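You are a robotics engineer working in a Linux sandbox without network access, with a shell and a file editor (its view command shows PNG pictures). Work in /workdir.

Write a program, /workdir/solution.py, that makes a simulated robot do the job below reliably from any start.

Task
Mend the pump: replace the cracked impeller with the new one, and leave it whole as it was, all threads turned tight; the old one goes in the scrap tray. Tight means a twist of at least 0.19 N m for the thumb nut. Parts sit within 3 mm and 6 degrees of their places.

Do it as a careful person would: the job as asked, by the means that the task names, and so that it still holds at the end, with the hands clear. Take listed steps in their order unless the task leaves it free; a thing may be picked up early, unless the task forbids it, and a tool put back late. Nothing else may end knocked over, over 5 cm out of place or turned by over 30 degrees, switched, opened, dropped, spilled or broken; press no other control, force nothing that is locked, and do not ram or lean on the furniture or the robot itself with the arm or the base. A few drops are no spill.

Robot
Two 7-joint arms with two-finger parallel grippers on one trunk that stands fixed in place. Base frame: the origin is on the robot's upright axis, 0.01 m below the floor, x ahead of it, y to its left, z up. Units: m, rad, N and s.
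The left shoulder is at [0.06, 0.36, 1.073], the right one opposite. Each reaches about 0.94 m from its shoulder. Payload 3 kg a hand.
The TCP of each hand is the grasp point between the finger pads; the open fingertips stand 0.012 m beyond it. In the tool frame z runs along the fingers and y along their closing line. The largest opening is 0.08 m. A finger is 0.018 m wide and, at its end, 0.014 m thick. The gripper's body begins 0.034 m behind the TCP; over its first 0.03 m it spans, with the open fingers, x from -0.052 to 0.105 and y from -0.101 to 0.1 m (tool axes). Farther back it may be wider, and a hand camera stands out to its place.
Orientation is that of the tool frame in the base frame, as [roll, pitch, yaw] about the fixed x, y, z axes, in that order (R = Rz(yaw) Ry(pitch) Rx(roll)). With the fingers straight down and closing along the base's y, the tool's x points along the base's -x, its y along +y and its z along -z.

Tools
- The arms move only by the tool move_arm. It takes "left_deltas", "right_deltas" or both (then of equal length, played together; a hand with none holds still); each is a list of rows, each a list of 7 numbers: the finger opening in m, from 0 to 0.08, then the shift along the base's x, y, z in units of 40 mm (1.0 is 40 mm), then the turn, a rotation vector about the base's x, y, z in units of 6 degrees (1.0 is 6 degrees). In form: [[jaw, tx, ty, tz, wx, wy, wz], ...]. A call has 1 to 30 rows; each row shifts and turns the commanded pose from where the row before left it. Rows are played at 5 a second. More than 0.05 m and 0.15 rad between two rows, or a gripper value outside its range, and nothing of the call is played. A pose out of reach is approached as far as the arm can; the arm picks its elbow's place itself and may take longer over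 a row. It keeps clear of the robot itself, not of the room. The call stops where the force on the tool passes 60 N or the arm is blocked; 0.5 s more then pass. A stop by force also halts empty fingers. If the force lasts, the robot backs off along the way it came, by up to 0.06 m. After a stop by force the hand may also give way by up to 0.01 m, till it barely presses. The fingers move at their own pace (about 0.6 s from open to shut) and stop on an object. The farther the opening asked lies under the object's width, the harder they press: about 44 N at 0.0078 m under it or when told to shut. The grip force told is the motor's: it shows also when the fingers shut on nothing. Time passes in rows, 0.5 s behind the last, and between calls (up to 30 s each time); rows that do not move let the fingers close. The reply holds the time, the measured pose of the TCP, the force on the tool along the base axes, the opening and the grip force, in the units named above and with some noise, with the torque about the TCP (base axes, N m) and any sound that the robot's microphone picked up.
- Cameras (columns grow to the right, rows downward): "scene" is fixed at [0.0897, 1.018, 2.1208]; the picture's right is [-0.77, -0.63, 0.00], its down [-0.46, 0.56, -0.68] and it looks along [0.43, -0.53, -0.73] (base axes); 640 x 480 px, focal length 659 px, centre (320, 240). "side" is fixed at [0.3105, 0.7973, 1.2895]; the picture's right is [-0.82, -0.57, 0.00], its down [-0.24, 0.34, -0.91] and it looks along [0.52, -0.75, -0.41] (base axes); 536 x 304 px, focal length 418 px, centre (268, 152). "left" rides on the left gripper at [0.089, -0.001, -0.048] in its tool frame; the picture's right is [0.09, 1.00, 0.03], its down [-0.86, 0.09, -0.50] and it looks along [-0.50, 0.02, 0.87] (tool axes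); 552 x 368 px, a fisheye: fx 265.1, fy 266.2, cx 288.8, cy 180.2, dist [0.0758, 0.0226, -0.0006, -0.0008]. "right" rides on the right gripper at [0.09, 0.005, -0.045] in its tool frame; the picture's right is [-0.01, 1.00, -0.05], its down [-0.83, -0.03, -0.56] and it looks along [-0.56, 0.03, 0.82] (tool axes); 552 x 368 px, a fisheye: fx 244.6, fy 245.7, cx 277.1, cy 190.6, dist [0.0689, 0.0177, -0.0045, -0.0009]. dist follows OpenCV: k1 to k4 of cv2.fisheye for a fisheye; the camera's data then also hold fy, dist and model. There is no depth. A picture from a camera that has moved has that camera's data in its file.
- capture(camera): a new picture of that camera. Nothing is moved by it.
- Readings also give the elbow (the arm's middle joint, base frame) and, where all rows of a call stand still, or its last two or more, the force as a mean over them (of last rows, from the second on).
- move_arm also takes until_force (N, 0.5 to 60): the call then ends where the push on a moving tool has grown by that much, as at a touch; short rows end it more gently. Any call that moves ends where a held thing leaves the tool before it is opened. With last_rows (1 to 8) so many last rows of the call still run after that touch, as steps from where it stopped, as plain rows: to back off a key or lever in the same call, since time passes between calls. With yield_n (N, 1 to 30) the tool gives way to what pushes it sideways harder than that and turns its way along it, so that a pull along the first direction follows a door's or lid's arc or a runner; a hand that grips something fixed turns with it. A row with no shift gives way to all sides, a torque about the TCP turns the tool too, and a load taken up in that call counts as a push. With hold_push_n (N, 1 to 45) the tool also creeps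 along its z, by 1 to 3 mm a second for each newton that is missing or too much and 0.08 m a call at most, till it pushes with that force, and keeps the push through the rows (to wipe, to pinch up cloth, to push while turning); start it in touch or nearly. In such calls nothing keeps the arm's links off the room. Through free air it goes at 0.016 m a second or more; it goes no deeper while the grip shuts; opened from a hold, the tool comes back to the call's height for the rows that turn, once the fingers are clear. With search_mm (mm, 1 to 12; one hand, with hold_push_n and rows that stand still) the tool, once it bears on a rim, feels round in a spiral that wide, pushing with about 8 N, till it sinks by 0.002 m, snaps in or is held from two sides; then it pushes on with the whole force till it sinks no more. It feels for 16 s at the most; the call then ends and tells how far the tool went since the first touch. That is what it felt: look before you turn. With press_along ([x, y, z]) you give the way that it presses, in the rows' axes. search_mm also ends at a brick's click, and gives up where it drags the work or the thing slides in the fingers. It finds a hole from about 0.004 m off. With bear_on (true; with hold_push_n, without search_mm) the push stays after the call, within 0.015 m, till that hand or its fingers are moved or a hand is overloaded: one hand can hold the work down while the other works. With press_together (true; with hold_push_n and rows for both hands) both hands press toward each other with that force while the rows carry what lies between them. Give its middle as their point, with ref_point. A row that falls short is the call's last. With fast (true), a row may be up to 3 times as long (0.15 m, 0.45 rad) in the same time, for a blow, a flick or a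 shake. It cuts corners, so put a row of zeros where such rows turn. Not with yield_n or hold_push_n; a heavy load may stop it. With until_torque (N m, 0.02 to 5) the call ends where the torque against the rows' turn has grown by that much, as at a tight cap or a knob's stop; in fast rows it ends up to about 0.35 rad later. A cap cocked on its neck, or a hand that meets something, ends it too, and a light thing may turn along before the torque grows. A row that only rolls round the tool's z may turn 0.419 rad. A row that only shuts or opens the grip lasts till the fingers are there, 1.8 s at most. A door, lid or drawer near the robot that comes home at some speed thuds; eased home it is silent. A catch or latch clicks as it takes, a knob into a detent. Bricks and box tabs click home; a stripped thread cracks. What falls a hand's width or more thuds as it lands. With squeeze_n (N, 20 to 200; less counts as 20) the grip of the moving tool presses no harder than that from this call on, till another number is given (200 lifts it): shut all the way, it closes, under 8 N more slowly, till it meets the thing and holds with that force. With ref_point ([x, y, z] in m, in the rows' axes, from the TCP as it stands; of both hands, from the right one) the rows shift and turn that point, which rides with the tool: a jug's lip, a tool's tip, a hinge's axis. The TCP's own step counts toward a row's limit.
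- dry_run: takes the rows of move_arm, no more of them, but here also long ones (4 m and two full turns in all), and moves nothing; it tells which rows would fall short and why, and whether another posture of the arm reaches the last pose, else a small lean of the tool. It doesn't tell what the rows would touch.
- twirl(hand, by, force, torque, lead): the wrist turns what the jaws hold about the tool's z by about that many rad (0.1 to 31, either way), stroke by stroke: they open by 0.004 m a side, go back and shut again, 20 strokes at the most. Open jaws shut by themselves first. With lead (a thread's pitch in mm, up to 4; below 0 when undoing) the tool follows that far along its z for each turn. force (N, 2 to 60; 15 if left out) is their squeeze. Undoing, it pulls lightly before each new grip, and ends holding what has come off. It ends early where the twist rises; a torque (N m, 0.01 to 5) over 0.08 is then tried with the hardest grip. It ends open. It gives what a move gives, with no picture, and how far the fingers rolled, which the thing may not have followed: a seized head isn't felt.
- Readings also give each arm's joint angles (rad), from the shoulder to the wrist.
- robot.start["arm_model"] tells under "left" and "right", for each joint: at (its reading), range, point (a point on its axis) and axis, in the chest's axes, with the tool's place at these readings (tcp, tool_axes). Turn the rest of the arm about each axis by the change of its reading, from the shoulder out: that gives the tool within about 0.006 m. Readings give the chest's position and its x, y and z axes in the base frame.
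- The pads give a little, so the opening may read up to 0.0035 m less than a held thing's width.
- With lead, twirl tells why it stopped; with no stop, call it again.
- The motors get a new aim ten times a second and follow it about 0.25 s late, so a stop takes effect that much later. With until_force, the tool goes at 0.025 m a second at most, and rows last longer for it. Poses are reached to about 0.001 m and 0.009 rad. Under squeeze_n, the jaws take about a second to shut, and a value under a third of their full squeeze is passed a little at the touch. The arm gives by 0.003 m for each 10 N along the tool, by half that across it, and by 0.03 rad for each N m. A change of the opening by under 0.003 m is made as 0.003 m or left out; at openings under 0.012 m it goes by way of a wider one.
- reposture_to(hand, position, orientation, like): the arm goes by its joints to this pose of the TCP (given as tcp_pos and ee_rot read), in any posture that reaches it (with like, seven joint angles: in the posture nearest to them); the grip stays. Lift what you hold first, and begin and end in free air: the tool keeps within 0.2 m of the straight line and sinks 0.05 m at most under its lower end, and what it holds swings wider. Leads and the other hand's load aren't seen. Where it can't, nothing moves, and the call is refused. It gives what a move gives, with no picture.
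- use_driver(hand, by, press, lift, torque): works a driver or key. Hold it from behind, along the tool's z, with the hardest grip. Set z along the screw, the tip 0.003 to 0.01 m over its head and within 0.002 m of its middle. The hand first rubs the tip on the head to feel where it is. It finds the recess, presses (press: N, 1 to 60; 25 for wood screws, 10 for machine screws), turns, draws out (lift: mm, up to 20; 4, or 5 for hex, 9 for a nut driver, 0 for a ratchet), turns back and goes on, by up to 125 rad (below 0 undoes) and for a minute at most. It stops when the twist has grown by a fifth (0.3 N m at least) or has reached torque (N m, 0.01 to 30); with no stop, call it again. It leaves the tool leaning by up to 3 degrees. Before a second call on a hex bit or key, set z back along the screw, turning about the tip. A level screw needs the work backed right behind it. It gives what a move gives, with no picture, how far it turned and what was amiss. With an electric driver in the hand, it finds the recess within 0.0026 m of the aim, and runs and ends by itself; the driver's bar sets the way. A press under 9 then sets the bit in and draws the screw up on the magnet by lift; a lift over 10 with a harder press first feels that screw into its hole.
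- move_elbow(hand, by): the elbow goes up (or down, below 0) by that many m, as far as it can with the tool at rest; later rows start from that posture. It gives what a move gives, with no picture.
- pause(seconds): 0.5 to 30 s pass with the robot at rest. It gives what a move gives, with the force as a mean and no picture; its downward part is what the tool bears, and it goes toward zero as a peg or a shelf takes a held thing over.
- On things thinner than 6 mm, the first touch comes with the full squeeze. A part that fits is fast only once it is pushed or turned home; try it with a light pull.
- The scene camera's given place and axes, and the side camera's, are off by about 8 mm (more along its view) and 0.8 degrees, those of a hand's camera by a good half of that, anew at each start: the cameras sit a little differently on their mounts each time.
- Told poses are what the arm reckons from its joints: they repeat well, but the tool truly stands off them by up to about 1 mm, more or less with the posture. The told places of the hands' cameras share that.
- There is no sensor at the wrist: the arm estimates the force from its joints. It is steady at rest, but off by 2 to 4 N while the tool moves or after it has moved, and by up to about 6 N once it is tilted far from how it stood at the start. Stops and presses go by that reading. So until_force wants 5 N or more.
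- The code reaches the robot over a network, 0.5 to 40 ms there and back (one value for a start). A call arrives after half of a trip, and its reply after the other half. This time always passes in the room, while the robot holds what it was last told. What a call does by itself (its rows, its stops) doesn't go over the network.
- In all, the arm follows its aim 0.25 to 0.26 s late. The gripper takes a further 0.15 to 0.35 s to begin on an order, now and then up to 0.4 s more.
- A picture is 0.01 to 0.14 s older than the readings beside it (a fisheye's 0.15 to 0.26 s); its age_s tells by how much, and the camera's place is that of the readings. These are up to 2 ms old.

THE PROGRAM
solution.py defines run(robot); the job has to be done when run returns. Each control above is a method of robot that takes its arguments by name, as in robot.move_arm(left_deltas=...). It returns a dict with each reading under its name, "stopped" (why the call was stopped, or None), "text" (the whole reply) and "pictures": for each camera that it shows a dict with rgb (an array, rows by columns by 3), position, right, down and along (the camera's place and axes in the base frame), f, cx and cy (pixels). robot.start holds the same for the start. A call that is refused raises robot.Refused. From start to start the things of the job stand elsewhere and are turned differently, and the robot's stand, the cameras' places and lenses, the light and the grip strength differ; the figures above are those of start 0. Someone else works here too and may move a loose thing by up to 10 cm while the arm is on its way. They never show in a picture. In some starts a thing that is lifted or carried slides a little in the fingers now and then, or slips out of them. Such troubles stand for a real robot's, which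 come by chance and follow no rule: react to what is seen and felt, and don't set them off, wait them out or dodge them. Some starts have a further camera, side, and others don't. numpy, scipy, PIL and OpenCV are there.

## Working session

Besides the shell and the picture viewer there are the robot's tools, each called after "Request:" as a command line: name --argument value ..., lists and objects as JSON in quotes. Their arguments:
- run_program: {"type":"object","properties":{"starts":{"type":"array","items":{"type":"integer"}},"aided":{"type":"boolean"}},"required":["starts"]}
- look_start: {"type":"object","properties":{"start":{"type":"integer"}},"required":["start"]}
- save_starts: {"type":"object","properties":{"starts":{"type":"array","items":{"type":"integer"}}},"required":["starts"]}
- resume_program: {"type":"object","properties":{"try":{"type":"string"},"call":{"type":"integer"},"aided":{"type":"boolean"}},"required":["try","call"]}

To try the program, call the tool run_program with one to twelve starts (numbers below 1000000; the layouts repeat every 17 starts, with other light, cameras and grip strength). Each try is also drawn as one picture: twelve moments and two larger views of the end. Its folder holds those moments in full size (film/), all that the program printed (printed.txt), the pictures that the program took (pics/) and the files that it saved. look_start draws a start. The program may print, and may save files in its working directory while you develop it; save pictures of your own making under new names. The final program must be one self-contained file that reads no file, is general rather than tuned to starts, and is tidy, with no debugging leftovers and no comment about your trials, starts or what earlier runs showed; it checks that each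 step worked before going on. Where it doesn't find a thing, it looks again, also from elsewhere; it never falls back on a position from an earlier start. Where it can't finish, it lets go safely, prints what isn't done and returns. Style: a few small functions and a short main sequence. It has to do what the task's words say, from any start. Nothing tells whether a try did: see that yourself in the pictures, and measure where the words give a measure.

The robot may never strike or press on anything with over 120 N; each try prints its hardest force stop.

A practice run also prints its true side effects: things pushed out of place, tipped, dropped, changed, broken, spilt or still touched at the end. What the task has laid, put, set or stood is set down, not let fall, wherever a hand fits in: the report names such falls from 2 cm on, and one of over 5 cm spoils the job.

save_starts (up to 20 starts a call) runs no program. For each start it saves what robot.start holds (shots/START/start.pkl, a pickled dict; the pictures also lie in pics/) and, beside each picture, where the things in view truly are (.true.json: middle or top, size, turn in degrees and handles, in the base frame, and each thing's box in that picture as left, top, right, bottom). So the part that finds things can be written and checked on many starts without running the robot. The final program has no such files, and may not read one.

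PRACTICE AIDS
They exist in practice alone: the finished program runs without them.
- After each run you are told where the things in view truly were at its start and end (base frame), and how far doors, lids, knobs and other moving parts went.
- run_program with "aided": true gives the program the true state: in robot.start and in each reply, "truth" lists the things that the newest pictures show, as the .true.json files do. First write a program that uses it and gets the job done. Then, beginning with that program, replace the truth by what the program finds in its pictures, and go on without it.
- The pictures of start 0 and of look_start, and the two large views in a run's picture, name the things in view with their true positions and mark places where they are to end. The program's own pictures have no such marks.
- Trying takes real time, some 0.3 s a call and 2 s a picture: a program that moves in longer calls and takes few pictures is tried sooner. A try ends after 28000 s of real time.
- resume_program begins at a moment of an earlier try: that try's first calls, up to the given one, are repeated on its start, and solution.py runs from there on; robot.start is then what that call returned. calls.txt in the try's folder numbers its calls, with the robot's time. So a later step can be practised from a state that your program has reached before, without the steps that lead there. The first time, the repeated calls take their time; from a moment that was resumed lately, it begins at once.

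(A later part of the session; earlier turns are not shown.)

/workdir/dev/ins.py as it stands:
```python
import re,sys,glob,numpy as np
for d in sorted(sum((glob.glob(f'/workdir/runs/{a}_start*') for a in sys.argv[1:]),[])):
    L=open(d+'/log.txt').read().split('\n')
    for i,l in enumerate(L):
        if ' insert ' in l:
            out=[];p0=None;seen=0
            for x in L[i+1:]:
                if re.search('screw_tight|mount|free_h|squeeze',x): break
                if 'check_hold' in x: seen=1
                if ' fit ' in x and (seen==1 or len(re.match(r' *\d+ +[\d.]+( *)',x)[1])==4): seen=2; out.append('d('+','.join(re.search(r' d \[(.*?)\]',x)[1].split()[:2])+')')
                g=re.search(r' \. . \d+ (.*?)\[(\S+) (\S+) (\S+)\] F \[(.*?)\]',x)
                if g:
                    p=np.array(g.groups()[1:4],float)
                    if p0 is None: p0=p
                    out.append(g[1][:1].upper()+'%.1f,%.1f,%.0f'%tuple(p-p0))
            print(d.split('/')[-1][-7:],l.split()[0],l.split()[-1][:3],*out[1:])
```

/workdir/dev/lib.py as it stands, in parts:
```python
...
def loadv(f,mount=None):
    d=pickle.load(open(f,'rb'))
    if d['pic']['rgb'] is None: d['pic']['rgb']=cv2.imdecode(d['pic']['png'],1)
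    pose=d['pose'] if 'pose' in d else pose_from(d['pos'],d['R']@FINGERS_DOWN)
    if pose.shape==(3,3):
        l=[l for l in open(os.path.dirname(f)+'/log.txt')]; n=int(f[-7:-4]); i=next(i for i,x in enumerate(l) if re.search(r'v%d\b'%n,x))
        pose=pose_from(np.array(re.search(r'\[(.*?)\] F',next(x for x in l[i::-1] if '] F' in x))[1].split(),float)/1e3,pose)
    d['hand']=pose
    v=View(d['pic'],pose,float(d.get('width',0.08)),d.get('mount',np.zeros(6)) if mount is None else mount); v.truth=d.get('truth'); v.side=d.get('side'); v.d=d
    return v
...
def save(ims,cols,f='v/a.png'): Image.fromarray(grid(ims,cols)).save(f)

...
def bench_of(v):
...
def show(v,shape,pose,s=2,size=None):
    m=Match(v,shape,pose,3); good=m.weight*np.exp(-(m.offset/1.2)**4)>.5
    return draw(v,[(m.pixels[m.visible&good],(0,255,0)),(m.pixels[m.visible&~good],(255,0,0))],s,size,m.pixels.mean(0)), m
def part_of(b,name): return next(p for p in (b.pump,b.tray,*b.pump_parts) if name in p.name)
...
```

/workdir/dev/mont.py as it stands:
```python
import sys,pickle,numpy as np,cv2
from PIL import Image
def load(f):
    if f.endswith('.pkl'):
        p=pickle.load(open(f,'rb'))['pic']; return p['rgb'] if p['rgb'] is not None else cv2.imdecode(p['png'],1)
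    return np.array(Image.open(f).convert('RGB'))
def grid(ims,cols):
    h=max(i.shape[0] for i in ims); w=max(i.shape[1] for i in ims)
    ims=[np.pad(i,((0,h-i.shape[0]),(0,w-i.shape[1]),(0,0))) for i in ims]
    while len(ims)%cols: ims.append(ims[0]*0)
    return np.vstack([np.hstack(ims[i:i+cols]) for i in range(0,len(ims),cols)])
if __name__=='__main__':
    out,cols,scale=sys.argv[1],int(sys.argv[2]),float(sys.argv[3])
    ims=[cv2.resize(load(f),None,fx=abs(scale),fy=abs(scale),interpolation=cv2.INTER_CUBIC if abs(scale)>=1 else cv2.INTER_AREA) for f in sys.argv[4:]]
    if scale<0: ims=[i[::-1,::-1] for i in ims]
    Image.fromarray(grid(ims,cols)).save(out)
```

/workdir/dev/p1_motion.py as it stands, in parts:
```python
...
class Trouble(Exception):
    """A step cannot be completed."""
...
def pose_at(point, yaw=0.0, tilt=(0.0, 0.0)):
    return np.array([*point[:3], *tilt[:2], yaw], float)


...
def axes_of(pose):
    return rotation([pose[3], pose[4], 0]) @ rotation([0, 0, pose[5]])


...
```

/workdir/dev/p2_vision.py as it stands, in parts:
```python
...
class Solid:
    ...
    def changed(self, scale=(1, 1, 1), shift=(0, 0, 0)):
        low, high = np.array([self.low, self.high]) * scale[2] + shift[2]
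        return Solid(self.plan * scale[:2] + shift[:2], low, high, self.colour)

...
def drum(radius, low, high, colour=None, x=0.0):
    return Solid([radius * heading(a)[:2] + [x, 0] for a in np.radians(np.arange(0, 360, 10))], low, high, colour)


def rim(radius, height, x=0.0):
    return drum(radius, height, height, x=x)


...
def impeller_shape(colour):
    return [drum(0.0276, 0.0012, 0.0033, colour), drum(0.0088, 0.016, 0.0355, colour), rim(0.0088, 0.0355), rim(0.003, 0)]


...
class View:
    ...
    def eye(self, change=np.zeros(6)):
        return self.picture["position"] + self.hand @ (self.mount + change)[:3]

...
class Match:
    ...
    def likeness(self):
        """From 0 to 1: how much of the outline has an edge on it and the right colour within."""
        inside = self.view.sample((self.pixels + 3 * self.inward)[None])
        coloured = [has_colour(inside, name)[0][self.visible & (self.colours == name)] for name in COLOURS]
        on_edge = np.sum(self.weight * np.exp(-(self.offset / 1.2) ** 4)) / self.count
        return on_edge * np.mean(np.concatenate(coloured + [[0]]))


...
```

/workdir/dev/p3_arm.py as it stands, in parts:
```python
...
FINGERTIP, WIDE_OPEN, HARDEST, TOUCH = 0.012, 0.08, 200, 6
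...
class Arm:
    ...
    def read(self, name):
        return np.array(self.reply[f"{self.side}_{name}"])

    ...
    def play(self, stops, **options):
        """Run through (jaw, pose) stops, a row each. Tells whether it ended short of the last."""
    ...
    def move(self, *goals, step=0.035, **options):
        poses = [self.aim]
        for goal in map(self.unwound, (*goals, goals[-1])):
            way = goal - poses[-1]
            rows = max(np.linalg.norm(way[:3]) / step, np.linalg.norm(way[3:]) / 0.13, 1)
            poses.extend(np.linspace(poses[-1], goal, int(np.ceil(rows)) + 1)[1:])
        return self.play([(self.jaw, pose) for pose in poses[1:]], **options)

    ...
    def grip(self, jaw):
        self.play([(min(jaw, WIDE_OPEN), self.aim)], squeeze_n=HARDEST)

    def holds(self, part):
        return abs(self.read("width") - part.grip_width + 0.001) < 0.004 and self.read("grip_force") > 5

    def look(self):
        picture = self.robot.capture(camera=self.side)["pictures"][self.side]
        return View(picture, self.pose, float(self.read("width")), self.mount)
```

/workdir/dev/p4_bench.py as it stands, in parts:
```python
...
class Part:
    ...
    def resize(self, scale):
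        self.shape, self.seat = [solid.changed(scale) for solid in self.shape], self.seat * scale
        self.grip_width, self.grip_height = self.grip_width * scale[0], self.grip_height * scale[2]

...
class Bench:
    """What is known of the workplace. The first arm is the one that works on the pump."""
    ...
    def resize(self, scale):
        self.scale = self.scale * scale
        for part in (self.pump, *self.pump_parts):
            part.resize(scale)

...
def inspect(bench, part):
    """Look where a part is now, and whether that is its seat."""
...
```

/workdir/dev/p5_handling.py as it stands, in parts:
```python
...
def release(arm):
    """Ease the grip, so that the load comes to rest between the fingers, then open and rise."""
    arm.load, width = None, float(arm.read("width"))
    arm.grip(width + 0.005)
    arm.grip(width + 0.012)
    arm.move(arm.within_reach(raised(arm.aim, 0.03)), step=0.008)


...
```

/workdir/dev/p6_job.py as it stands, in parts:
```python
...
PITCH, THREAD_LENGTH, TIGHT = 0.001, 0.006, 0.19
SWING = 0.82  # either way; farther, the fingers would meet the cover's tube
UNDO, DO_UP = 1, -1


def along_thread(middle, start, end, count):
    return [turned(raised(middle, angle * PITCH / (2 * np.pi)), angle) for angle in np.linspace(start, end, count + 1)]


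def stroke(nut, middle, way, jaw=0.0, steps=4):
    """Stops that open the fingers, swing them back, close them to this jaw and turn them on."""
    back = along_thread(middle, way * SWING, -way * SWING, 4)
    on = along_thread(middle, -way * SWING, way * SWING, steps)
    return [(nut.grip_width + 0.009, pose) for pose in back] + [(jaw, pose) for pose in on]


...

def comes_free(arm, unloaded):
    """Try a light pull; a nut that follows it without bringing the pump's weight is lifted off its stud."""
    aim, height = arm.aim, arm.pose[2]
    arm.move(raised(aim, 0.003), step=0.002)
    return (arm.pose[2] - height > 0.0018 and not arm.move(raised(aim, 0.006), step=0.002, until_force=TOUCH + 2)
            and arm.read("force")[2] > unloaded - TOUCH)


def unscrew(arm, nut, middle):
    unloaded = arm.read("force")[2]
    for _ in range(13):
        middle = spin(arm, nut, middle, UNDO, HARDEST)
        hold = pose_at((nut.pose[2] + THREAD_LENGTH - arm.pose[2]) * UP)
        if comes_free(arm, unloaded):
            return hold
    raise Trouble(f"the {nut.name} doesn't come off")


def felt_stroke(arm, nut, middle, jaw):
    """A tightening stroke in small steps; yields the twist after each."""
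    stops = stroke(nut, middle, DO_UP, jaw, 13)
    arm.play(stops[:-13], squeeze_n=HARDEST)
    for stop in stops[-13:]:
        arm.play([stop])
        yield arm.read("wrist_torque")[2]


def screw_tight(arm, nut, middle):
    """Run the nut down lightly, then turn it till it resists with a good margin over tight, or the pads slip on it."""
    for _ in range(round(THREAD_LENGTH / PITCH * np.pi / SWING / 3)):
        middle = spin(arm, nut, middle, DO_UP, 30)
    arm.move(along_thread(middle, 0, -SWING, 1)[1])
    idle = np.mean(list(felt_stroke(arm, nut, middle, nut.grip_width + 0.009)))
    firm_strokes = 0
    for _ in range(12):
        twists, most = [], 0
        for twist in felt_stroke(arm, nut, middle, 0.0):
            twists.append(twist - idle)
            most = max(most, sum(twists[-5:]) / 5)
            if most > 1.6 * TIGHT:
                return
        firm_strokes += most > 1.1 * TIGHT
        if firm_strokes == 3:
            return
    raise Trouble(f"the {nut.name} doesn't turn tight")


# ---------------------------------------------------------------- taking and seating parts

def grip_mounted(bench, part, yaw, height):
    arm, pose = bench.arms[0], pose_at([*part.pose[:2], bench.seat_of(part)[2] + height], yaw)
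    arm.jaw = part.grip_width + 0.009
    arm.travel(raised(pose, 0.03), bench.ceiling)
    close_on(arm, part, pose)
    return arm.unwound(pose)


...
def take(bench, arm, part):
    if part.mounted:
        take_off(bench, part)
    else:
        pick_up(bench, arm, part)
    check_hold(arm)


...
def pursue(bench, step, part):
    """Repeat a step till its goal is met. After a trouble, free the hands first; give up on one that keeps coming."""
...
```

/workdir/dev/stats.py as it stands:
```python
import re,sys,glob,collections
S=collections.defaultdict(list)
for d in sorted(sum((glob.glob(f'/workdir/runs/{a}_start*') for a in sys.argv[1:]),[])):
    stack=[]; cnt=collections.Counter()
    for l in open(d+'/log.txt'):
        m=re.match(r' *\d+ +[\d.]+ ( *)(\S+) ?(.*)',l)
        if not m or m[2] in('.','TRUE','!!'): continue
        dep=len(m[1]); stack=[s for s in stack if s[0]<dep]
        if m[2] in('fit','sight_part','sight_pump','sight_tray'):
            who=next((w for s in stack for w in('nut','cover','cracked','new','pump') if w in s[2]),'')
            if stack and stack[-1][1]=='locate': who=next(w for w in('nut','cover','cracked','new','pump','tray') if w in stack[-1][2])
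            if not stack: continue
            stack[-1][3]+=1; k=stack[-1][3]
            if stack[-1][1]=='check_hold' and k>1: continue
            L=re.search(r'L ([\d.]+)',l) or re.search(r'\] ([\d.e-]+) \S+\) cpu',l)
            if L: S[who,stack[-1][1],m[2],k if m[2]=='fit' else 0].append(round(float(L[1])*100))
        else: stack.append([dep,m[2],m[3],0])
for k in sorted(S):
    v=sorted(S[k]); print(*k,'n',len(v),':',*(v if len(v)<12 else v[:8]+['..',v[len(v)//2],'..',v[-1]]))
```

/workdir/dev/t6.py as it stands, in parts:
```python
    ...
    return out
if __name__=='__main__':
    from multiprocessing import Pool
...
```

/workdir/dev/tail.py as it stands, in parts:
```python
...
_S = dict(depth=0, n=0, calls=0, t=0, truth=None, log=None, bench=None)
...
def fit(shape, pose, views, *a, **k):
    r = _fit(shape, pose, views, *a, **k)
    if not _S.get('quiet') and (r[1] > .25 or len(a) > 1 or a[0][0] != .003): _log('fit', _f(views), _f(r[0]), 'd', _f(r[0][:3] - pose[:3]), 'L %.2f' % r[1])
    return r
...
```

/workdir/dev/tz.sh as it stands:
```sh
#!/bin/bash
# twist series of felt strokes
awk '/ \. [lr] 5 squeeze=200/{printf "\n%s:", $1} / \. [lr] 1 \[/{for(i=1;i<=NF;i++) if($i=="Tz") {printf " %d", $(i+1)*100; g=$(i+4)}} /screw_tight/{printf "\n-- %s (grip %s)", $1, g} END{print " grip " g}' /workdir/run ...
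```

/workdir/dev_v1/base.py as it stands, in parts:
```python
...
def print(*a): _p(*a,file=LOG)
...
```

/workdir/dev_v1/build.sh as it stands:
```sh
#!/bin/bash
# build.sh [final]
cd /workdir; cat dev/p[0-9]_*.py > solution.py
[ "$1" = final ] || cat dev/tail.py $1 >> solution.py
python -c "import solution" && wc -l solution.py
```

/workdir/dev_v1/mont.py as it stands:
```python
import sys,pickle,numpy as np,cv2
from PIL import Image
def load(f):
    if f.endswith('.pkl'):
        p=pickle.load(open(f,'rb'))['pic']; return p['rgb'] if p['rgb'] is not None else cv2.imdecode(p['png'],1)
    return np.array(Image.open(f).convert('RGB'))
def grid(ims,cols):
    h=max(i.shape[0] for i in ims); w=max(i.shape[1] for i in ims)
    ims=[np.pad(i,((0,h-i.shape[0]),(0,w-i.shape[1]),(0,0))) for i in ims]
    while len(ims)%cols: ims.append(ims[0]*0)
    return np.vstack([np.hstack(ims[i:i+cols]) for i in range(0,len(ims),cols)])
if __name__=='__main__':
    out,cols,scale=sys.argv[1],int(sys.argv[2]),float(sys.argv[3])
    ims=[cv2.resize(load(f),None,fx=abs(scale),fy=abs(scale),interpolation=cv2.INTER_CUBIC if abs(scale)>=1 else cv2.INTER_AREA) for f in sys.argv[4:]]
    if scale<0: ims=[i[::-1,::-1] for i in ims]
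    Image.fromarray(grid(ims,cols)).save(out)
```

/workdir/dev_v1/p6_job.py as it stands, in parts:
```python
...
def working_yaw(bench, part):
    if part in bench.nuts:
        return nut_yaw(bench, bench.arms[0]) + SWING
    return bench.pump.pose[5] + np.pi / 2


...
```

```bash
cd /workdir && python - <<'E'
s=open('dev/p6_job.py').read()
a=s.index('def stroke'); b=s.index('def comes_free')
s=s[:a]+'''def stroke(arm, nut, middle, way, jaw=0.0, steps=4):
    """Give way to where the nut draws the hand. Returns stops that open the fingers, swing back, close and turn on."""
    middle = middle + pose_at((arm.pose - middle)[:3] * [0.6, 0.6, 0])
    back = along_thread(middle, way * SWING, -way * SWING, 4)
    on = along_thread(middle, -way * SWING, way * SWING, steps)
    arm.move(back[0])
    return [(nut.grip_width + NARROW_GAP, pose) for pose in back] + [(jaw, pose) for pose in on]


def spin(arm, nut, middle, way, squeeze):
    if arm.play(3 * stroke(arm, nut, middle, way), squeeze_n=squeeze) or not arm.holds(nut):
        raise Trouble(f"the fingers lost the {nut.name}")


'''+s[b:]
s=s.replace("        middle = spin(arm, nut, middle, UNDO, HARDEST)","        spin(arm, nut, middle, UNDO, HARDEST)")
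a=s.index('def felt_stroke'); b=s.index('# ---------------------------------------------------------------- taking')
s=s[:a]+'''def felt_stroke(arm, nut, middle, jaw):
    """A tightening stroke in small steps; yields the twist after each."""
    stops = stroke(arm, nut, middle, DO_UP, jaw, 13)
    arm.play(stops[:-13], squeeze_n=HARDEST)
    for stop in stops[-13:]:
        if arm.play([stop]) or not (jaw or arm.holds(nut)):
            raise Trouble(f"the fingers lost the {nut.name}")
        yield arm.read("wrist_torque")[2]


def screw_tight(arm, nut, middle):
    """Run the nut most of the way down, then turn it till it resists with a good margin over tight, or the pads slip."""
    for _ in range(6):
        spin(arm, nut, middle, DO_UP, 30)
    idle = np.mean(list(felt_stroke(arm, nut, middle, nut.grip_width + NARROW_GAP)))
    firm_strokes = 0
    for _ in range(20):
        twists, most = [], 0
        for twist in felt_stroke(arm, nut, middle, 0.0):
            twists.append(twist - idle)
            most = max(most, sum(twists[-3:]) / 3)
            if most > 1.5 * TIGHT:
                return
        firm_strokes += most > 1.1 * TIGHT
        if firm_strokes == 3:
            return
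    raise Trouble(f"the {nut.name} doesn't turn tight")


'''+s[b:]
s=s.replace("part.grip_width + 0.009","part.grip_width + NARROW_GAP").replace("UNDO, DO_UP = 1, -1","UNDO, DO_UP = 1, -1\nNARROW_GAP = 0.009")
open('dev/p6_job.py','w').write(s)
E
cat > dev/expC.py <<'E'
def _run(robot):
    bench = Bench(robot)
    pursue(bench, take_stock, bench.pump); pursue(bench, draw_near, bench.pump)
    arm, nut = bench.arms[0], bench.nuts[0]
    inspect(bench, nut)
    middle = grip_mounted(bench, nut, working_yaw(bench, nut), FINGERTIP + THREAD_LENGTH)
    arm.grip(nut.grip_width + NARROW_GAP)
    dry = list(felt_stroke(arm, nut, middle, nut.grip_width + NARROW_GAP)); idle = np.mean(dry)
    out = []; y0 = None
    for twist in felt_stroke(arm, nut, middle, 0.0):
        arm.look()
        y = [t['yaw'] for t in _S['truth'] if t['name'] in ('drain pump', 'pump cover')]
        y0 = y[0] if y0 is None else y0
        out.append('%d' % ((twist - idle) * 100) + ('(%d)' % (y[0] - y0) if y[0] != y0 else ''))
        if abs(y[0] - y0) > 20: break
    print('grip %.0f idle %.2f sd %.2f:' % (arm.read('grip_force'), idle, np.std(dry)), *out)
    release(arm)
E
dev/build.sh dev/expC.py
```

```text
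1371 solution.py
```

Request:
run_program --starts '[10,22,23,24,26,28,30,31,32,33,38,12]' --aided true

```text
start 10: the program ran to its end; ended at 144 s after 96 calls; force stops 0; side effects: the hand isn't clear of dp cover; picture: runs/016_start10/film.png
truly, at the start (base frame, m): drain pump middle [0.809, -0.068, 0.786], turned -60.0 degrees; new impeller middle [0.74, -0.265, 0.756], turned 158.0 degrees; pump cover middle [0.804, -0.071, 0.835], turned -60.0 degrees; thumb nut middle [0.78, -0.028, 0.83], turned -60.0 degrees; thumb nut middle [0.829, -0.114, 0.83], turned -60.0 degrees; scrap tray top [0.94, -0.296, 0.742], turned -157.0 degrees; orange t-shirt middle [0.839, 0.335, 0.764], its own corners (two of the hem, then the upper outer ends) [[0.862, 0.258, 0.733], [0.837, 0.327, 0.733], [0.924, 0.405, 0.733], [0.777, 0.264, 0.733]], the middle of its top edge [0.842, 0.422, 0.737], 20% lying open
truly, at the end (base frame, m): drain pump middle [0.779, -0.079, 0.786], turned -60.0 degrees; new impeller middle [0.74, -0.265, 0.756], turned 158.0 degrees; pump cover middle [0.775, -0.082, 0.835], turned -60.0 degrees; thumb nut middle [0.75, -0.039, 0.83], turned -113.0 degrees; thumb nut middle [0.8, -0.125, 0.83], turned -60.0 degrees; cracked impeller middle [0.775, -0.082, 0.814], turned -60.0 degrees; scrap tray top [0.94, -0.296, 0.742], turned -157.0 degrees; blue work board middle [0.823, -0.142, 0.733], turned -76.0 degrees; scrap tray middle [0.94, -0.296, 0.75], turned -157.0 degrees; drain pump leaflet middle [1.099, -0.047, 0.861], turned -75.0 degrees; orange t-shirt middle [0.839, 0.335, 0.764], its own corners (two of the hem, then the upper outer ends) [[0.862, 0.258, 0.733], [0.837, 0.327, 0.733], [0.924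, 0.405, 0.733], [0.777, 0.264, 0.733]], the middle of its top edge [0.842, 0.422, 0.737], 20% lying open; wash basin middle [0.849, 0.334, 0.756], turned 13.0 degrees
grip 39 idle 0.06 sd 0.10: 9 25 16 37 49 44 65 67 74 70 38 56 67

start 22: the program ran to its end; ended at 107 s after 82 calls; force stops 0; side effects: the hand isn't clear of dp cover; picture: runs/016_start22/film.png
truly, at the start (base frame, m): drain pump middle [0.765, 0.057, 0.853], turned -113.0 degrees; new impeller middle [0.608, -0.065, 0.822], turned 151.0 degrees; pump cover middle [0.76, 0.059, 0.902], turned -113.0 degrees; thumb nut middle [0.78, 0.107, 0.896], turned -113.0 degrees; thumb nut middle [0.739, 0.012, 0.896], turned -113.0 degrees; scrap tray top [0.759, -0.205, 0.809], turned 56.0 degrees; scrap tray middle [0.759, -0.205, 0.818], turned 56.0 degrees; blue work board middle [0.747, -0.023, 0.8], turned -100.0 degrees
truly, at the end (base frame, m): drain pump middle [0.765, 0.057, 0.853], turned -113.0 degrees; new impeller middle [0.608, -0.065, 0.822], turned 151.0 degrees; pump cover middle [0.76, 0.059, 0.902], turned -113.0 degrees; thumb nut middle [0.78, 0.107, 0.896], turned -147.0 degrees; thumb nut middle [0.739, 0.012, 0.896], turned -113.0 degrees; scrap tray top [0.759, -0.205, 0.809], turned 56.0 degrees; blue work board middle [0.747, -0.023, 0.8], turned -100.0 degrees; drain pump leaflet middle [1.037, -0.086, 0.928], turned -97.0 degrees; scrap tray middle [0.759, -0.205, 0.818], turned 56.0 degrees; orange t-shirt middle [0.958, 0.461, 0.83], its own corners (two of the hem, then the upper outer ends) [[0.947, 0.383, 0.8], [0.953, 0.455, 0.8], [1.064, 0.491, 0.8], [0.871, 0.423, 0.8]], the middle of its top edge [0.996, 0.539, 0.804],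 21% lying open; wash basin middle [0.966, 0.457, 0.824], turned -11.0 degrees
grip 36 idle -0.08 sd 0.04: 17 28 35 50 60 59 45 32 43 62 53 21 22

start 23: the program ran to its end; ended at 109 s after 82 calls; force stops 0; side effects: the hand isn't clear of dp cover; picture: runs/016_start23/film.png
truly, at the start (base frame, m): drain pump middle [0.778, 0.219, 0.802], turned -114.0 degrees; new impeller middle [0.773, 0.007, 0.77], turned -2.0 degrees; pump cover middle [0.772, 0.221, 0.851], turned -114.0 degrees; thumb nut middle [0.795, 0.271, 0.846], turned -114.0 degrees; thumb nut middle [0.75, 0.171, 0.846], turned -114.0 degrees; scrap tray top [0.884, 0.029, 0.756], turned 85.0 degrees
truly, at the end (base frame, m): drain pump middle [0.778, 0.219, 0.802], turned -114.0 degrees; new impeller middle [0.773, 0.007, 0.77], turned -2.0 degrees; pump cover middle [0.773, 0.221, 0.851], turned -114.0 degrees; thumb nut middle [0.795, 0.271, 0.846], turned -138.0 degrees; thumb nut middle [0.75, 0.171, 0.846], turned -114.0 degrees; scrap tray top [0.884, 0.029, 0.756], turned 85.0 degrees; blue work board middle [0.801, 0.204, 0.747], turned -86.0 degrees; drain pump leaflet middle [1.078, 0.233, 0.875], turned -84.0 degrees; scrap tray middle [0.884, 0.029, 0.765], turned 85.0 degrees; orange t-shirt middle [0.901, 0.67, 0.779], its own corners (two of the hem, then the upper outer ends) [[0.908, 0.591, 0.748], [0.898, 0.663, 0.748], [0.997, 0.723, 0.748], [0.826, 0.612, 0.748]], the middle of its top edge [0.921, 0.755, 0.752], 20% lying open; wash basin middle [0.91, 0.667, 0.773], turned 2.0 degrees
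grip 41 idle -0.12 sd 0.04: 13 45 35 51 33 28 11 39 22 11 22 38 24

start 24: the program ran to its end; ended at 111 s after 82 calls; force stops 0; side effects: the hand isn't clear of dp cover; picture: runs/016_start24/film.png
truly, at the start (base frame, m): drain pump middle [0.794, 0.323, 0.802], turned -101.0 degrees; new impeller middle [0.653, 0.006, 0.76], turned -162.0 degrees; pump cover middle [0.788, 0.324, 0.853], turned -101.0 degrees; thumb nut middle [0.799, 0.38, 0.848], turned -101.0 degrees; thumb nut middle [0.778, 0.268, 0.848], turned -101.0 degrees; scrap tray top [0.831, 0.13, 0.756], turned 15.0 degrees
truly, at the end (base frame, m): drain pump middle [0.794, 0.323, 0.802], turned -101.0 degrees; new impeller middle [0.653, 0.006, 0.76], turned -162.0 degrees; pump cover middle [0.788, 0.324, 0.853], turned -101.0 degrees; thumb nut middle [0.799, 0.38, 0.848], turned -139.0 degrees; thumb nut middle [0.778, 0.268, 0.848], turned -101.0 degrees; scrap tray top [0.831, 0.13, 0.756], turned 15.0 degrees; blue work board middle [0.813, 0.171, 0.746], turned -86.0 degrees; scrap tray middle [0.831, 0.13, 0.765], turned 15.0 degrees; orange t-shirt middle [0.919, 0.645, 0.777], its own corners (two of the hem, then the upper outer ends) [[0.926, 0.566, 0.747], [0.916, 0.638, 0.747], [1.016, 0.697, 0.747], [0.844, 0.588, 0.747]], the middle of its top edge [0.94, 0.729, 0.751], 21% lying open; wash basin middle [0.929, 0.642, 0.772], turned 2.0 degrees; drain pump leaflet middle [1.122, 0.229, 0.874], turned -82.0 degrees
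grip 51 idle -0.05 sd 0.08: -2 19 32 53 52 75 57 55 10 63 50 32 21

start 26: the program ran to its end; ended at 140 s after 98 calls; force stops 0; side effects: the hand isn't clear of dp cover; picture: runs/016_start26/film.png
truly, at the start (base frame, m): drain pump middle [0.768, -0.013, 0.851], turned -73.0 degrees; new impeller middle [0.656, -0.246, 0.818], turned -167.0 degrees; pump cover middle [0.763, -0.015, 0.902], turned -73.0 degrees; thumb nut middle [0.748, 0.036, 0.897], turned -73.0 degrees; thumb nut middle [0.778, -0.065, 0.897], turned -73.0 degrees; scrap tray top [0.807, -0.249, 0.803], turned -102.0 degrees; scrap tray middle [0.807, -0.249, 0.811], turned -102.0 degrees; blue work board middle [0.772, -0.062, 0.794], turned -99.0 degrees
truly, at the end (base frame, m): drain pump middle [0.748, -0.022, 0.851], turned -73.0 degrees; new impeller middle [0.656, -0.246, 0.818], turned -167.0 degrees; pump cover middle [0.743, -0.024, 0.902], turned -73.0 degrees; thumb nut middle [0.728, 0.026, 0.897], turned -120.0 degrees; thumb nut middle [0.758, -0.074, 0.897], turned -73.0 degrees; scrap tray top [0.807, -0.249, 0.803], turned -102.0 degrees; blue work board middle [0.772, -0.062, 0.794], turned -99.0 degrees; scrap tray middle [0.807, -0.249, 0.811], turned -102.0 degrees; drain pump leaflet middle [1.057, -0.19, 0.922], turned -95.0 degrees; orange t-shirt middle [0.973, 0.363, 0.825], its own corners (two of the hem, then the upper outer ends) [[0.962, 0.284, 0.795], [0.968, 0.357, 0.795], [1.079, 0.392, 0.794], [0.887, 0.324, 0.794]], the middle of its top edge [1.012, 0.441, 0.798], 21% lying open; wash basin middle [0.982, 0.358, 0.821], turned -11.0 degrees
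grip 56 idle -0.10 sd 0.07: -1 18 43 39 59 85 89 76 56 41 81 108 94

start 28: the program ran to its end; ended at 109 s after 82 calls; force stops 0; side effects: the hand isn't clear of dp cover; picture: runs/016_start28/film.png
truly, at the start (base frame, m): drain pump middle [0.735, 0.276, 0.78], turned -98.0 degrees; new impeller middle [0.736, 0.052, 0.749], turned -40.0 degrees; pump cover middle [0.73, 0.277, 0.829], turned -98.0 degrees; thumb nut middle [0.737, 0.327, 0.824], turned -98.0 degrees; thumb nut middle [0.723, 0.227, 0.824], turned -98.0 degrees; scrap tray top [0.87, -0.043, 0.735], turned -141.0 degrees; scrap tray middle [0.87, -0.043, 0.744], turned -141.0 degrees; blue work board middle [0.792, 0.157, 0.726], turned -84.0 degrees
truly, at the end (base frame, m): drain pump middle [0.735, 0.276, 0.78], turned -98.0 degrees; new impeller middle [0.736, 0.052, 0.749], turned -40.0 degrees; pump cover middle [0.73, 0.277, 0.829], turned -98.0 degrees; thumb nut middle [0.737, 0.327, 0.824], turned -117.0 degrees; thumb nut middle [0.723, 0.227, 0.824], turned -98.0 degrees; scrap tray top [0.87, -0.043, 0.735], turned -141.0 degrees; blue work board middle [0.792, 0.157, 0.726], turned -84.0 degrees; drain pump leaflet middle [1.076, 0.136, 0.854], turned -83.0 degrees; orange t-shirt middle [0.884, 0.682, 0.757], its own corners (two of the hem, then the upper outer ends) [[0.893, 0.603, 0.727], [0.881, 0.675, 0.727], [0.981, 0.735, 0.727], [0.81, 0.624, 0.727]], the middle of its top edge [0.904, 0.767, 0.731], 20% lying open; wash basin middle [0.894, 0.679, 0.751], turned 3.0 degrees; scrap tray middle [0.87, -0.043, 0.744], turned -141.0 degrees
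grip 36 idle -0.08 sd 0.07: 12 13 32 27 30 21 40 53 25 19 23 36 25

start 30: the program ran to its end; ended at 110 s after 81 calls; force stops 0; side effects: the hand isn't clear of dp cover; picture: runs/016_start30/film.png
truly, at the start (base frame, m): drain pump middle [0.809, 0.178, 0.785], turned -100.0 degrees; new impeller middle [0.678, -0.023, 0.753], turned 137.0 degrees; pump cover middle [0.803, 0.179, 0.835], turned -100.0 degrees; thumb nut middle [0.813, 0.233, 0.83], turned -100.0 degrees; thumb nut middle [0.794, 0.125, 0.83], turned -100.0 degrees; scrap tray top [0.838, -0.126, 0.739], turned -128.0 degrees; scrap tray middle [0.838, -0.126, 0.748], turned -128.0 degrees
truly, at the end (base frame, m): drain pump middle [0.809, 0.178, 0.785], turned -100.0 degrees; new impeller middle [0.678, -0.023, 0.753], turned 137.0 degrees; pump cover middle [0.803, 0.179, 0.835], turned -100.0 degrees; thumb nut middle [0.813, 0.233, 0.83], turned -137.0 degrees; thumb nut middle [0.794, 0.125, 0.83], turned -100.0 degrees; scrap tray top [0.838, -0.126, 0.739], turned -128.0 degrees; blue work board middle [0.817, 0.067, 0.73], turned -99.0 degrees; orange t-shirt middle [0.995, 0.533, 0.761], its own corners (two of the hem, then the upper outer ends) [[0.988, 0.454, 0.731], [0.99, 0.527, 0.731], [1.099, 0.568, 0.731], [0.911, 0.489, 0.731]], the middle of its top edge [1.029, 0.613, 0.735], 21% lying open; wash basin middle [1.003, 0.529, 0.756], turned -8.0 degrees; scrap tray middle [0.838, -0.126, 0.748], turned -128.0 degrees; drain pump leaflet middle [1.098, -0.028, 0.858], turned -103.0 degrees
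grip 58 idle -0.07 sd 0.07: 17 37 55 63 65 77 49 40 25 56 62 36 21

start 31: the program ran to its end; ended at 140 s after 96 calls; force stops 0; side effects: the hand isn't clear of dp cover; picture: runs/016_start31/film.png
truly, at the start (base frame, m): drain pump middle [0.811, 0.096, 0.856], turned -107.0 degrees; new impeller middle [0.76, -0.068, 0.825], turned 68.0 degrees; pump cover middle [0.806, 0.098, 0.905], turned -107.0 degrees; thumb nut middle [0.821, 0.149, 0.9], turned -107.0 degrees; thumb nut middle [0.79, 0.047, 0.9], turned -107.0 degrees; scrap tray top [0.817, -0.188, 0.811], turned -105.0 degrees; scrap tray middle [0.817, -0.188, 0.82], turned -105.0 degrees
truly, at the end (base frame, m): drain pump middle [0.791, 0.103, 0.856], turned -107.0 degrees; new impeller middle [0.76, -0.068, 0.825], turned 68.0 degrees; pump cover middle [0.786, 0.105, 0.905], turned -107.0 degrees; thumb nut middle [0.802, 0.156, 0.9], turned -148.0 degrees; thumb nut middle [0.77, 0.054, 0.9], turned -107.0 degrees; scrap tray top [0.817, -0.188, 0.811], turned -105.0 degrees; blue work board middle [0.77, 0.0, 0.802], turned -98.0 degrees; drain pump leaflet middle [1.058, -0.026, 0.93], turned -95.0 degrees; orange t-shirt middle [0.95, 0.454, 0.833], its own corners (two of the hem, then the upper outer ends) [[0.943, 0.375, 0.803], [0.946, 0.448, 0.802], [1.055, 0.488, 0.802], [0.866, 0.411, 0.802]], the middle of its top edge [0.985, 0.534, 0.806], 20% lying open; wash basin middle [0.959, 0.45, 0.828], turned -8.0 degrees; scrap tray middle [0.817, -0.188, 0.82], turned -105.0 degrees
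grip 55 idle -0.12 sd 0.04: 19 32 45 38 56 48 58 45 26 58 69 44 36

start 32: the program ran to its end; ended at 109 s after 82 calls; force stops 0; side effects: the hand isn't clear of dp cover; picture: runs/016_start32/film.png
truly, at the start (base frame, m): drain pump middle [0.796, 0.253, 0.833], turned -56.0 degrees; new impeller middle [0.686, 0.119, 0.802], turned -41.0 degrees; pump cover middle [0.791, 0.25, 0.883], turned -56.0 degrees; thumb nut middle [0.761, 0.294, 0.877], turned -56.0 degrees; thumb nut middle [0.821, 0.206, 0.877], turned -56.0 degrees; scrap tray top [0.872, 0.092, 0.788], turned 111.0 degrees; blue work board middle [0.758, 0.259, 0.778], turned -77.0 degrees
truly, at the end (base frame, m): drain pump middle [0.796, 0.253, 0.833], turned -56.0 degrees; new impeller middle [0.686, 0.119, 0.802], turned -41.0 degrees; pump cover middle [0.791, 0.25, 0.883], turned -56.0 degrees; thumb nut middle [0.761, 0.294, 0.877], turned -99.0 degrees; thumb nut middle [0.821, 0.206, 0.877], turned -56.0 degrees; scrap tray top [0.872, 0.092, 0.788], turned 111.0 degrees; blue work board middle [0.758, 0.259, 0.778], turned -77.0 degrees; scrap tray middle [0.872, 0.092, 0.797], turned 111.0 degrees; drain pump leaflet middle [1.038, 0.257, 0.906], turned -79.0 degrees
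grip 58 idle 0.02 sd 0.10: 15 61 58 65 92 105 85 79 22 49 75 81 56

start 33: the program ran to its end; ended at 137 s after 96 calls; force stops 0; side effects: the hand isn't clear of dp cover; picture: runs/016_start33/film.png
truly, at the start (base frame, m): drain pump middle [0.855, 0.247, 0.766], turned -98.0 degrees; new impeller middle [0.722, 0.124, 0.734], turned 91.0 degrees; pump cover middle [0.85, 0.247, 0.817], turned -98.0 degrees; thumb nut middle [0.857, 0.297, 0.812], turned -98.0 degrees; thumb nut middle [0.843, 0.198, 0.812], turned -98.0 degrees; scrap tray top [0.886, -0.064, 0.72], turned -152.0 degrees
truly, at the end (base frame, m): drain pump middle [0.831, 0.25, 0.766], turned -98.0 degrees; new impeller middle [0.722, 0.124, 0.734], turned 91.0 degrees; pump cover middle [0.826, 0.251, 0.817], turned -98.0 degrees; thumb nut middle [0.833, 0.3, 0.812], turned -119.0 degrees; thumb nut middle [0.819, 0.201, 0.812], turned -98.0 degrees; scrap tray top [0.886, -0.064, 0.72], turned -152.0 degrees; blue work board middle [0.853, 0.131, 0.711], turned -96.0 degrees; orange t-shirt middle [1.013, 0.6, 0.742], its own corners (two of the hem, then the upper outer ends) [[1.012, 0.521, 0.711], [1.009, 0.593, 0.711], [1.114, 0.643, 0.711], [0.933, 0.55, 0.711]], the middle of its top edge [1.041, 0.682, 0.715], 20% lying open; wash basin middle [1.022, 0.596, 0.736], turned -4.0 degrees; scrap tray middle [0.886, -0.064, 0.729], turned -152.0 degrees
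grip 53 idle 0.10 sd 0.04: 21 36 44 39 21 2 18 35 40 23 -3 45 42

start 38: the program ran to its end; ended at 135 s after 96 calls; force stops 0; side effects: the hand isn't clear of dp cover; picture: runs/016_start38/film.png
truly, at the start (base frame, m): drain pump middle [0.793, 0.087, 0.828], turned -70.0 degrees; new impeller middle [0.745, -0.125, 0.796], turned 33.0 degrees; pump cover middle [0.788, 0.086, 0.878], turned -70.0 degrees; thumb nut middle [0.77, 0.133, 0.873], turned -70.0 degrees; thumb nut middle [0.805, 0.038, 0.873], turned -70.0 degrees; scrap tray top [0.841, -0.165, 0.782], turned -92.0 degrees
truly, at the end (base frame, m): drain pump middle [0.759, 0.1, 0.828], turned -70.0 degrees; new impeller middle [0.745, -0.125, 0.796], turned 33.0 degrees; pump cover middle [0.754, 0.098, 0.878], turned -70.0 degrees; thumb nut middle [0.737, 0.146, 0.873], turned -90.0 degrees; thumb nut middle [0.772, 0.051, 0.873], turned -70.0 degrees; scrap tray top [0.841, -0.165, 0.782], turned -92.0 degrees; blue work board middle [0.812, 0.032, 0.773], turned -94.0 degrees; scrap tray middle [0.841, -0.165, 0.79], turned -92.0 degrees; drain pump leaflet middle [1.091, 0.117, 0.901], turned -94.0 degrees; orange t-shirt middle [0.948, 0.506, 0.804], its own corners (two of the hem, then the upper outer ends) [[0.949, 0.427, 0.774], [0.945, 0.499, 0.774], [1.049, 0.55, 0.773], [0.869, 0.456, 0.773]], the middle of its top edge [0.976, 0.589, 0.777], 20% lying open; wash basin middle [0.958, 0.503, 0.798], turned -3.0 degrees
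grip 39 idle 0.04 sd 0.09: 29 35 34 30 13 27 20 29 8 6 26 46 25

start 12: the program ran to its end; ended at 109 s after 82 calls; force stops 0; side effects: the hand isn't clear of dp cover; picture: runs/016_start12/film.png
truly, at the start (base frame, m): drain pump middle [0.668, 0.273, 0.862], turned -59.0 degrees; new impeller middle [0.586, 0.038, 0.825], turned 133.0 degrees; pump cover middle [0.662, 0.27, 0.913], turned -59.0 degrees; thumb nut middle [0.633, 0.319, 0.908], turned -59.0 degrees; thumb nut middle [0.692, 0.222, 0.908], turned -59.0 degrees; scrap tray top [0.809, 0.085, 0.815], turned -95.0 degrees; scrap tray middle [0.809, 0.085, 0.824], turned -95.0 degrees; blue work board middle [0.701, 0.246, 0.806], turned -76.0 degrees
truly, at the end (base frame, m): drain pump middle [0.668, 0.273, 0.862], turned -59.0 degrees; new impeller middle [0.586, 0.038, 0.825], turned 133.0 degrees; pump cover middle [0.663, 0.27, 0.913], turned -59.0 degrees; thumb nut middle [0.633, 0.319, 0.908], turned -83.0 degrees; thumb nut middle [0.692, 0.222, 0.908], turned -59.0 degrees; scrap tray top [0.809, 0.085, 0.815], turned -95.0 degrees; blue work board middle [0.701, 0.246, 0.806], turned -76.0 degrees; scrap tray middle [0.809, 0.085, 0.824], turned -95.0 degrees; drain pump leaflet middle [0.965, 0.347, 0.933], turned -78.0 degrees; orange t-shirt middle [0.714, 0.69, 0.836], its own corners (two of the hem, then the upper outer ends) [[0.737, 0.614, 0.806], [0.712, 0.683, 0.806], [0.799, 0.761, 0.806], [0.652, 0.619, 0.806]], the middle of its top edge [0.717, 0.777, 0.81], 20% lying open; wash basin middle [0.724, 0.689, 0.829], turned 13.0 degrees
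grip 41 idle 0.02 sd 0.05: 22 30 36 53 10 19 9 45 24 15 9 26 27
```

```bash
cd /workdir && sed -i 's/most > 1.5 \* TIGHT/most > 2 * TIGHT/; s/most > 1.1 \* TIGHT/most > 1.2 * TIGHT/' dev/p6_job.py && cat > dev/t7.py <<'E'
from lib import *
def cases(runs,fn,who,k):
    for d in sorted(sum((glob.glob(f'/workdir/runs/{a}_start*') for a in runs),[])):
        L=open(d+'/log.txt').read().split('\n'); cur=''
        for i,l in enumerate(L):
            if re.match(r' *\d+ +[\d.]+  [a-z]',l): cur=l
            if f' {fn} ' in l and who in cur:
                dep=len(re.match(r' *\d+ +[\d.]+( *)',l)[1]); F=[]
                for x in L[i+1:]:
                    e=len(re.match(r' *\d+ +[\d.]+( *)',x)[1])
                    if e<=dep: break
                    if e==dep+1 and ' fit ' in x: F.append(x)
                if len(F)>=k:
                    g=re.search(r'v(\d+)\) \[(.*?)\]',F[k-1]); p=np.array(g[2].replace('|','').split(),float)
                    yield f'{d}/v{int(g[1]):03d}.pkl',np.r_[p[:3]/1e3,np.radians(p[3:])]
if __name__=='__main__':
    ims=[]
    for fn,who,k in (('inspect','cracked',2),('inspect','new',2),('check_hold','new',1),('locate','new',1)):
        for f,p in list(cases(['015'],fn,who,k))[:2]:
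            v=loadv(f); b=bench_of(v); a,m=show(v,part_of(b,who).shape,p,3 if fn!='check_hold' else 1.8,100 if fn!='check_hold' else 167); ims.append(cv2.resize(a,(300,300))); print(fn,who,'%.2f'%m.likeness())
    save(ims,4)
E
python dev/t7.py
```

```text
inspect cracked 0.54
inspect cracked 0.52
inspect new 0.59
inspect new 0.51
check_hold new 0.56
check_hold new 0.56
locate new 0.77
locate new 0.79
```

View /workdir/v/a.png

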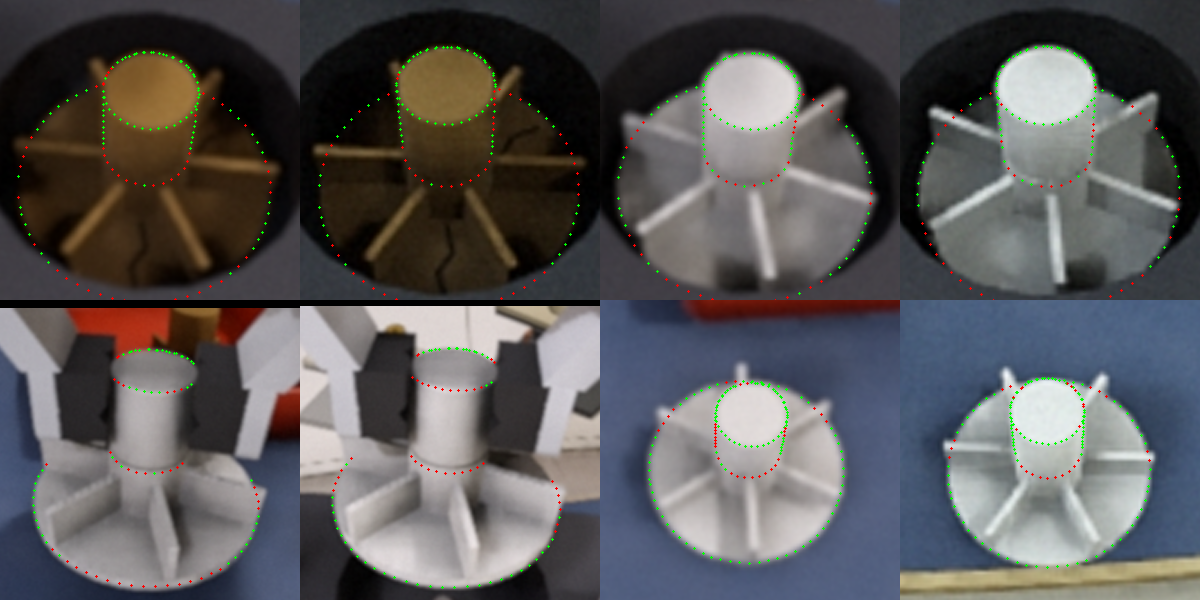

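```bash
cd /workdir && cat > dev/t8.py <<'E'
from t7 import *
C=[]
for fn,who,k in (('check_hold','cracked',1),('check_hold','new',1),('pick_up','new',1),('inspect','new',2)):
    for f,p in cases(['015'],fn,who,k):
        v=loadv(f); C.append((v,bench_of(v).scale,p,'brown' if who=='cracked' else 'pale',fn))
def ev(q,full=False):
    R,lo,hi,r,hl,ht,rr,rt=q/1e3; out=[]
    for v,sc,p,col,fn in C:
        sh=[s.changed(sc) for s in [drum(R,lo,hi,col),drum(r,hl,ht,col),rim(rr,max(rt,ht)),rim(.003,0)]]
        s=fit(sh,p,[v],[.002,.002,.0005,.005,.005,0],(3,2)); out.append((s.likeness,*(axes_of(v.d['hand']).T@(s.pose-p)[:3]*1e3)))
    return np.array(out) if full else np.mean(out,0)[0]
if __name__=='__main__':
    from multiprocessing import Pool
    P=Pool(2); q=np.array([27.6,1.2,3.3,8.8,16,35.5,8.8,35.5]); best=ev(q); print(len(C),best)
    for st in (.8,.4,.4,.2):
        for i in range(8):
            qs=[q+s*st*np.eye(8)[i] for s in (-1,1)]; r=P.map(ev,qs)
            if max(r)>best+.001: best=max(r); q=qs[int(np.argmax(r))]
        print(q,best,flush=True)
    o=ev(q,True); print((o[:,0]*100).round(), o[:,1:].mean(0))
E
cd dev && OMP_NUM_THREADS=1 timeout 500 python t8.py
```

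```text
32 0.5887194684118452
[27.6  0.4  3.3  8.8 16.8 35.5  8.8 35.5] 0.6493965806897769
[27.6 -0.   3.3  8.8 16.8 35.5  8.8 35.5] 0.6519672718701655
[27.6 -0.4  3.7  8.8 16.4 35.5  8.8 35.5] 0.6597038920852826
[27.6 -0.4  3.7  8.8 16.4 35.5  8.8 35.5] 0.6597038920852826
[65. 56. 72. 65. 72. 72. 65. 60. 71. 62. 74. 72. 75. 67. 64. 67. 69. 62. 64. 75. 77. 67. 68. 77. 66. 62. 68. 57. 52. 59. 58. 51.] [ 0.6884  0.0122 -0.2421]
```

```bash
cd /workdir && sed -i 's/drum(0.0276, 0.0012, 0.0033, colour), drum(0.0088, 0.016, 0.0355/drum(0.0276, 0, 0.0035, colour), drum(0.0088, 0.0166, 0.0355/' dev/p2_vision.py && cat > dev/bias.py <<'E'
from lib import *
import collections
S=collections.defaultdict(list)
for d in sorted(sum((glob.glob(f'/workdir/runs/{a}_start*') for a in sys.argv[1:]),[])):
    stack=[]
    for l in open(d+'/log.txt'):
        m=re.match(r' *\d+ +[\d.]+ ( *)(\S+) ?(.*)',l)
        if not m or m[2] in('.','TRUE','!!'): continue
        dep=len(m[1]); stack=[s for s in stack if s[0]<dep]
        if m[2]=='fit' and stack:
            stack[-1][3]+=1; k=stack[-1][3]
            if stack[-1][1] in('check_hold','locate') and k>1 or float(l.split()[-1])<.4 and stack[-1][1]!='insert': continue
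            who=next((w for s in stack for w in('nut','cover','cracked','new','pump') if w in s[2]),'')
            n=int(re.search(r'v(\d+)\)',l)[1]); h=pickle.load(open(f'{d}/v{n:03d}.pkl','rb'))['pose']; h=h if h.shape==(3,3) else axes_of(h)
            S[who,'/'.join(s[1] for s in stack),k].append(np.array(re.search(r' d \[(.*?)\]',l)[1].split(),float)@h)
        else: stack.append([dep,m[2],m[3],0])
for k in sorted(S):
    v=np.array(S[k])
    if len(v)>3 and k[2]<3: print(*k,len(v),np.median(v,0).round(1),v.std(0).round(1))
E
cd dev; python bias.py 015
```

```text
 free_hands/set_down/check_hold 1 7 [ 0.2  0.1 -0.1] [0.1 0.1 0.3]
cover mount/check_hold 1 7 [0.  0.2 0.1] [0.3 0.2 0.2]
cover mount/insert 1 9 [ 0.   0.2 -0. ] [0.2 0.2 0. ]
cover mount/insert/check_hold 1 9 [-0.3 -0.1  0.1] [0.2 0.2 0.2]
cover mount/inspect 1 4 [ 1.  0. -0.] [0.4 0.2 0. ]
cover mount/inspect 2 4 [-0.1 -0.   0.1] [0.1 0.  0.1]
cover mount/inspect/locate 1 9 [-0.1  0.1 -0.3] [0.2 0.3 0.3]
cover mount/pick_up 1 9 [-0.2  0.3  0.4] [0.3 0.2 0.5]
cover put_aside/inspect 1 6 [-0.8 -0.5  0. ] [1.7 1.  0. ]
cover put_aside/inspect 2 6 [-0.  0.  0.] [0.1 0.  0.1]
cover put_aside/inspect/locate 1 6 [ 0.3 -0.2 -1.1] [0.3 0.4 0.6]
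cover put_aside/move_clear/check_hold 1 6 [-0.1  0.1 -0.1] [0.3 0.4 0.3]
cover put_aside/move_clear/set_down/check_hold 1 6 [ 0.1  0.2 -0.1] [0.2 0.2 0.1]
cracked scrap/check_hold 1 6 [-0.6  0.1 -0. ] [0.2 0.3 0.2]
cracked scrap/inspect 1 6 [-0.8  0.  -0. ] [0.3 0.1 0. ]
cracked scrap/inspect 2 6 [-0.1 -0.2 -0.1] [0.2 0.1 0. ]
cracked scrap/set_down/check_hold 1 6 [ 0.3  0.1 -0.1] [0.2 0.2 0.2]
new mount/check_hold 1 5 [-0.1  0.1  0.5] [0.3 0.2 0.2]
new mount/insert 1 5 [ 0.   0.2 -0. ] [0.2 0.2 0. ]
new mount/insert/check_hold 1 5 [-0.4  0.1  0. ] [0.4 0.2 0.2]
new mount/inspect 1 5 [-0.2 -0.   0. ] [0.7 0.2 0. ]
new mount/inspect 2 5 [ 0.   0.2 -0. ] [0.3 0.3 0. ]
new mount/inspect/locate 1 5 [-0.  -0.  -0.1] [0.5 0.2 0.3]
new mount/pick_up 1 5 [-0.1  0.1 -0.3] [0.2 0.1 0.5]
nut mount/check_hold 1 11 [-0.1  0.2  0.4] [1.1 0.3 0.2]
nut mount/insert 1 11 [-0.4 -0.3 -0. ] [1.  0.3 0. ]
nut mount/insert 2 9 [-0.   0.1 -0. ] [0.1 0.2 0. ]
nut mount/insert/check_hold 1 11 [-0.4  0.  -0. ] [0.3 0.2 0.2]
nut mount/inspect 1 8 [-0.5 -0.  -0. ] [1.  0.6 0. ]
nut mount/inspect 2 8 [0.2 0.  0.1] [0.3 0.4 0. ]
nut mount/inspect/locate 1 11 [ 0.1  0.  -0.8] [0.4 0.5 0.4]
nut mount/pick_up 1 9 [-0.1  0.  -0.1] [0.3 0.4 0.8]
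nut put_aside/inspect 1 12 [-0.2  0.   0. ] [0.9 0.3 0. ]
nut put_aside/inspect 2 12 [0. 0. 0.] [0.1 0.  0. ]
nut put_aside/inspect/locate 1 12 [ 0.8 -0.2 -0.9] [0.5 0.6 0.5]
nut put_aside/move_clear/check_hold 1 12 [-0.6  0.   0.2] [0.9 0.1 0.2]
nut put_aside/move_clear/set_down/check_hold 1 12 [-0.2 -0.1  0.2] [0.4 0.2 0.2]
pump draw_near/inspect 1 8 [ 0.1 -0.  -0. ] [0.2 0.1 0. ]
pump draw_near/inspect 2 8 [-0.   0.   0.1] [0.1 0.  0.1]
pump put_back/inspect 1 4 [-0.3  0.2  0. ] [0.1 0.2 0. ]
pump put_back/inspect 2 4 [0.2 0.1 0. ] [0.  0.1 0.1]
pump take_stock/locate 1 6 [ 0.3 -0.1  0. ] [0.4 0.7 1.3]
```

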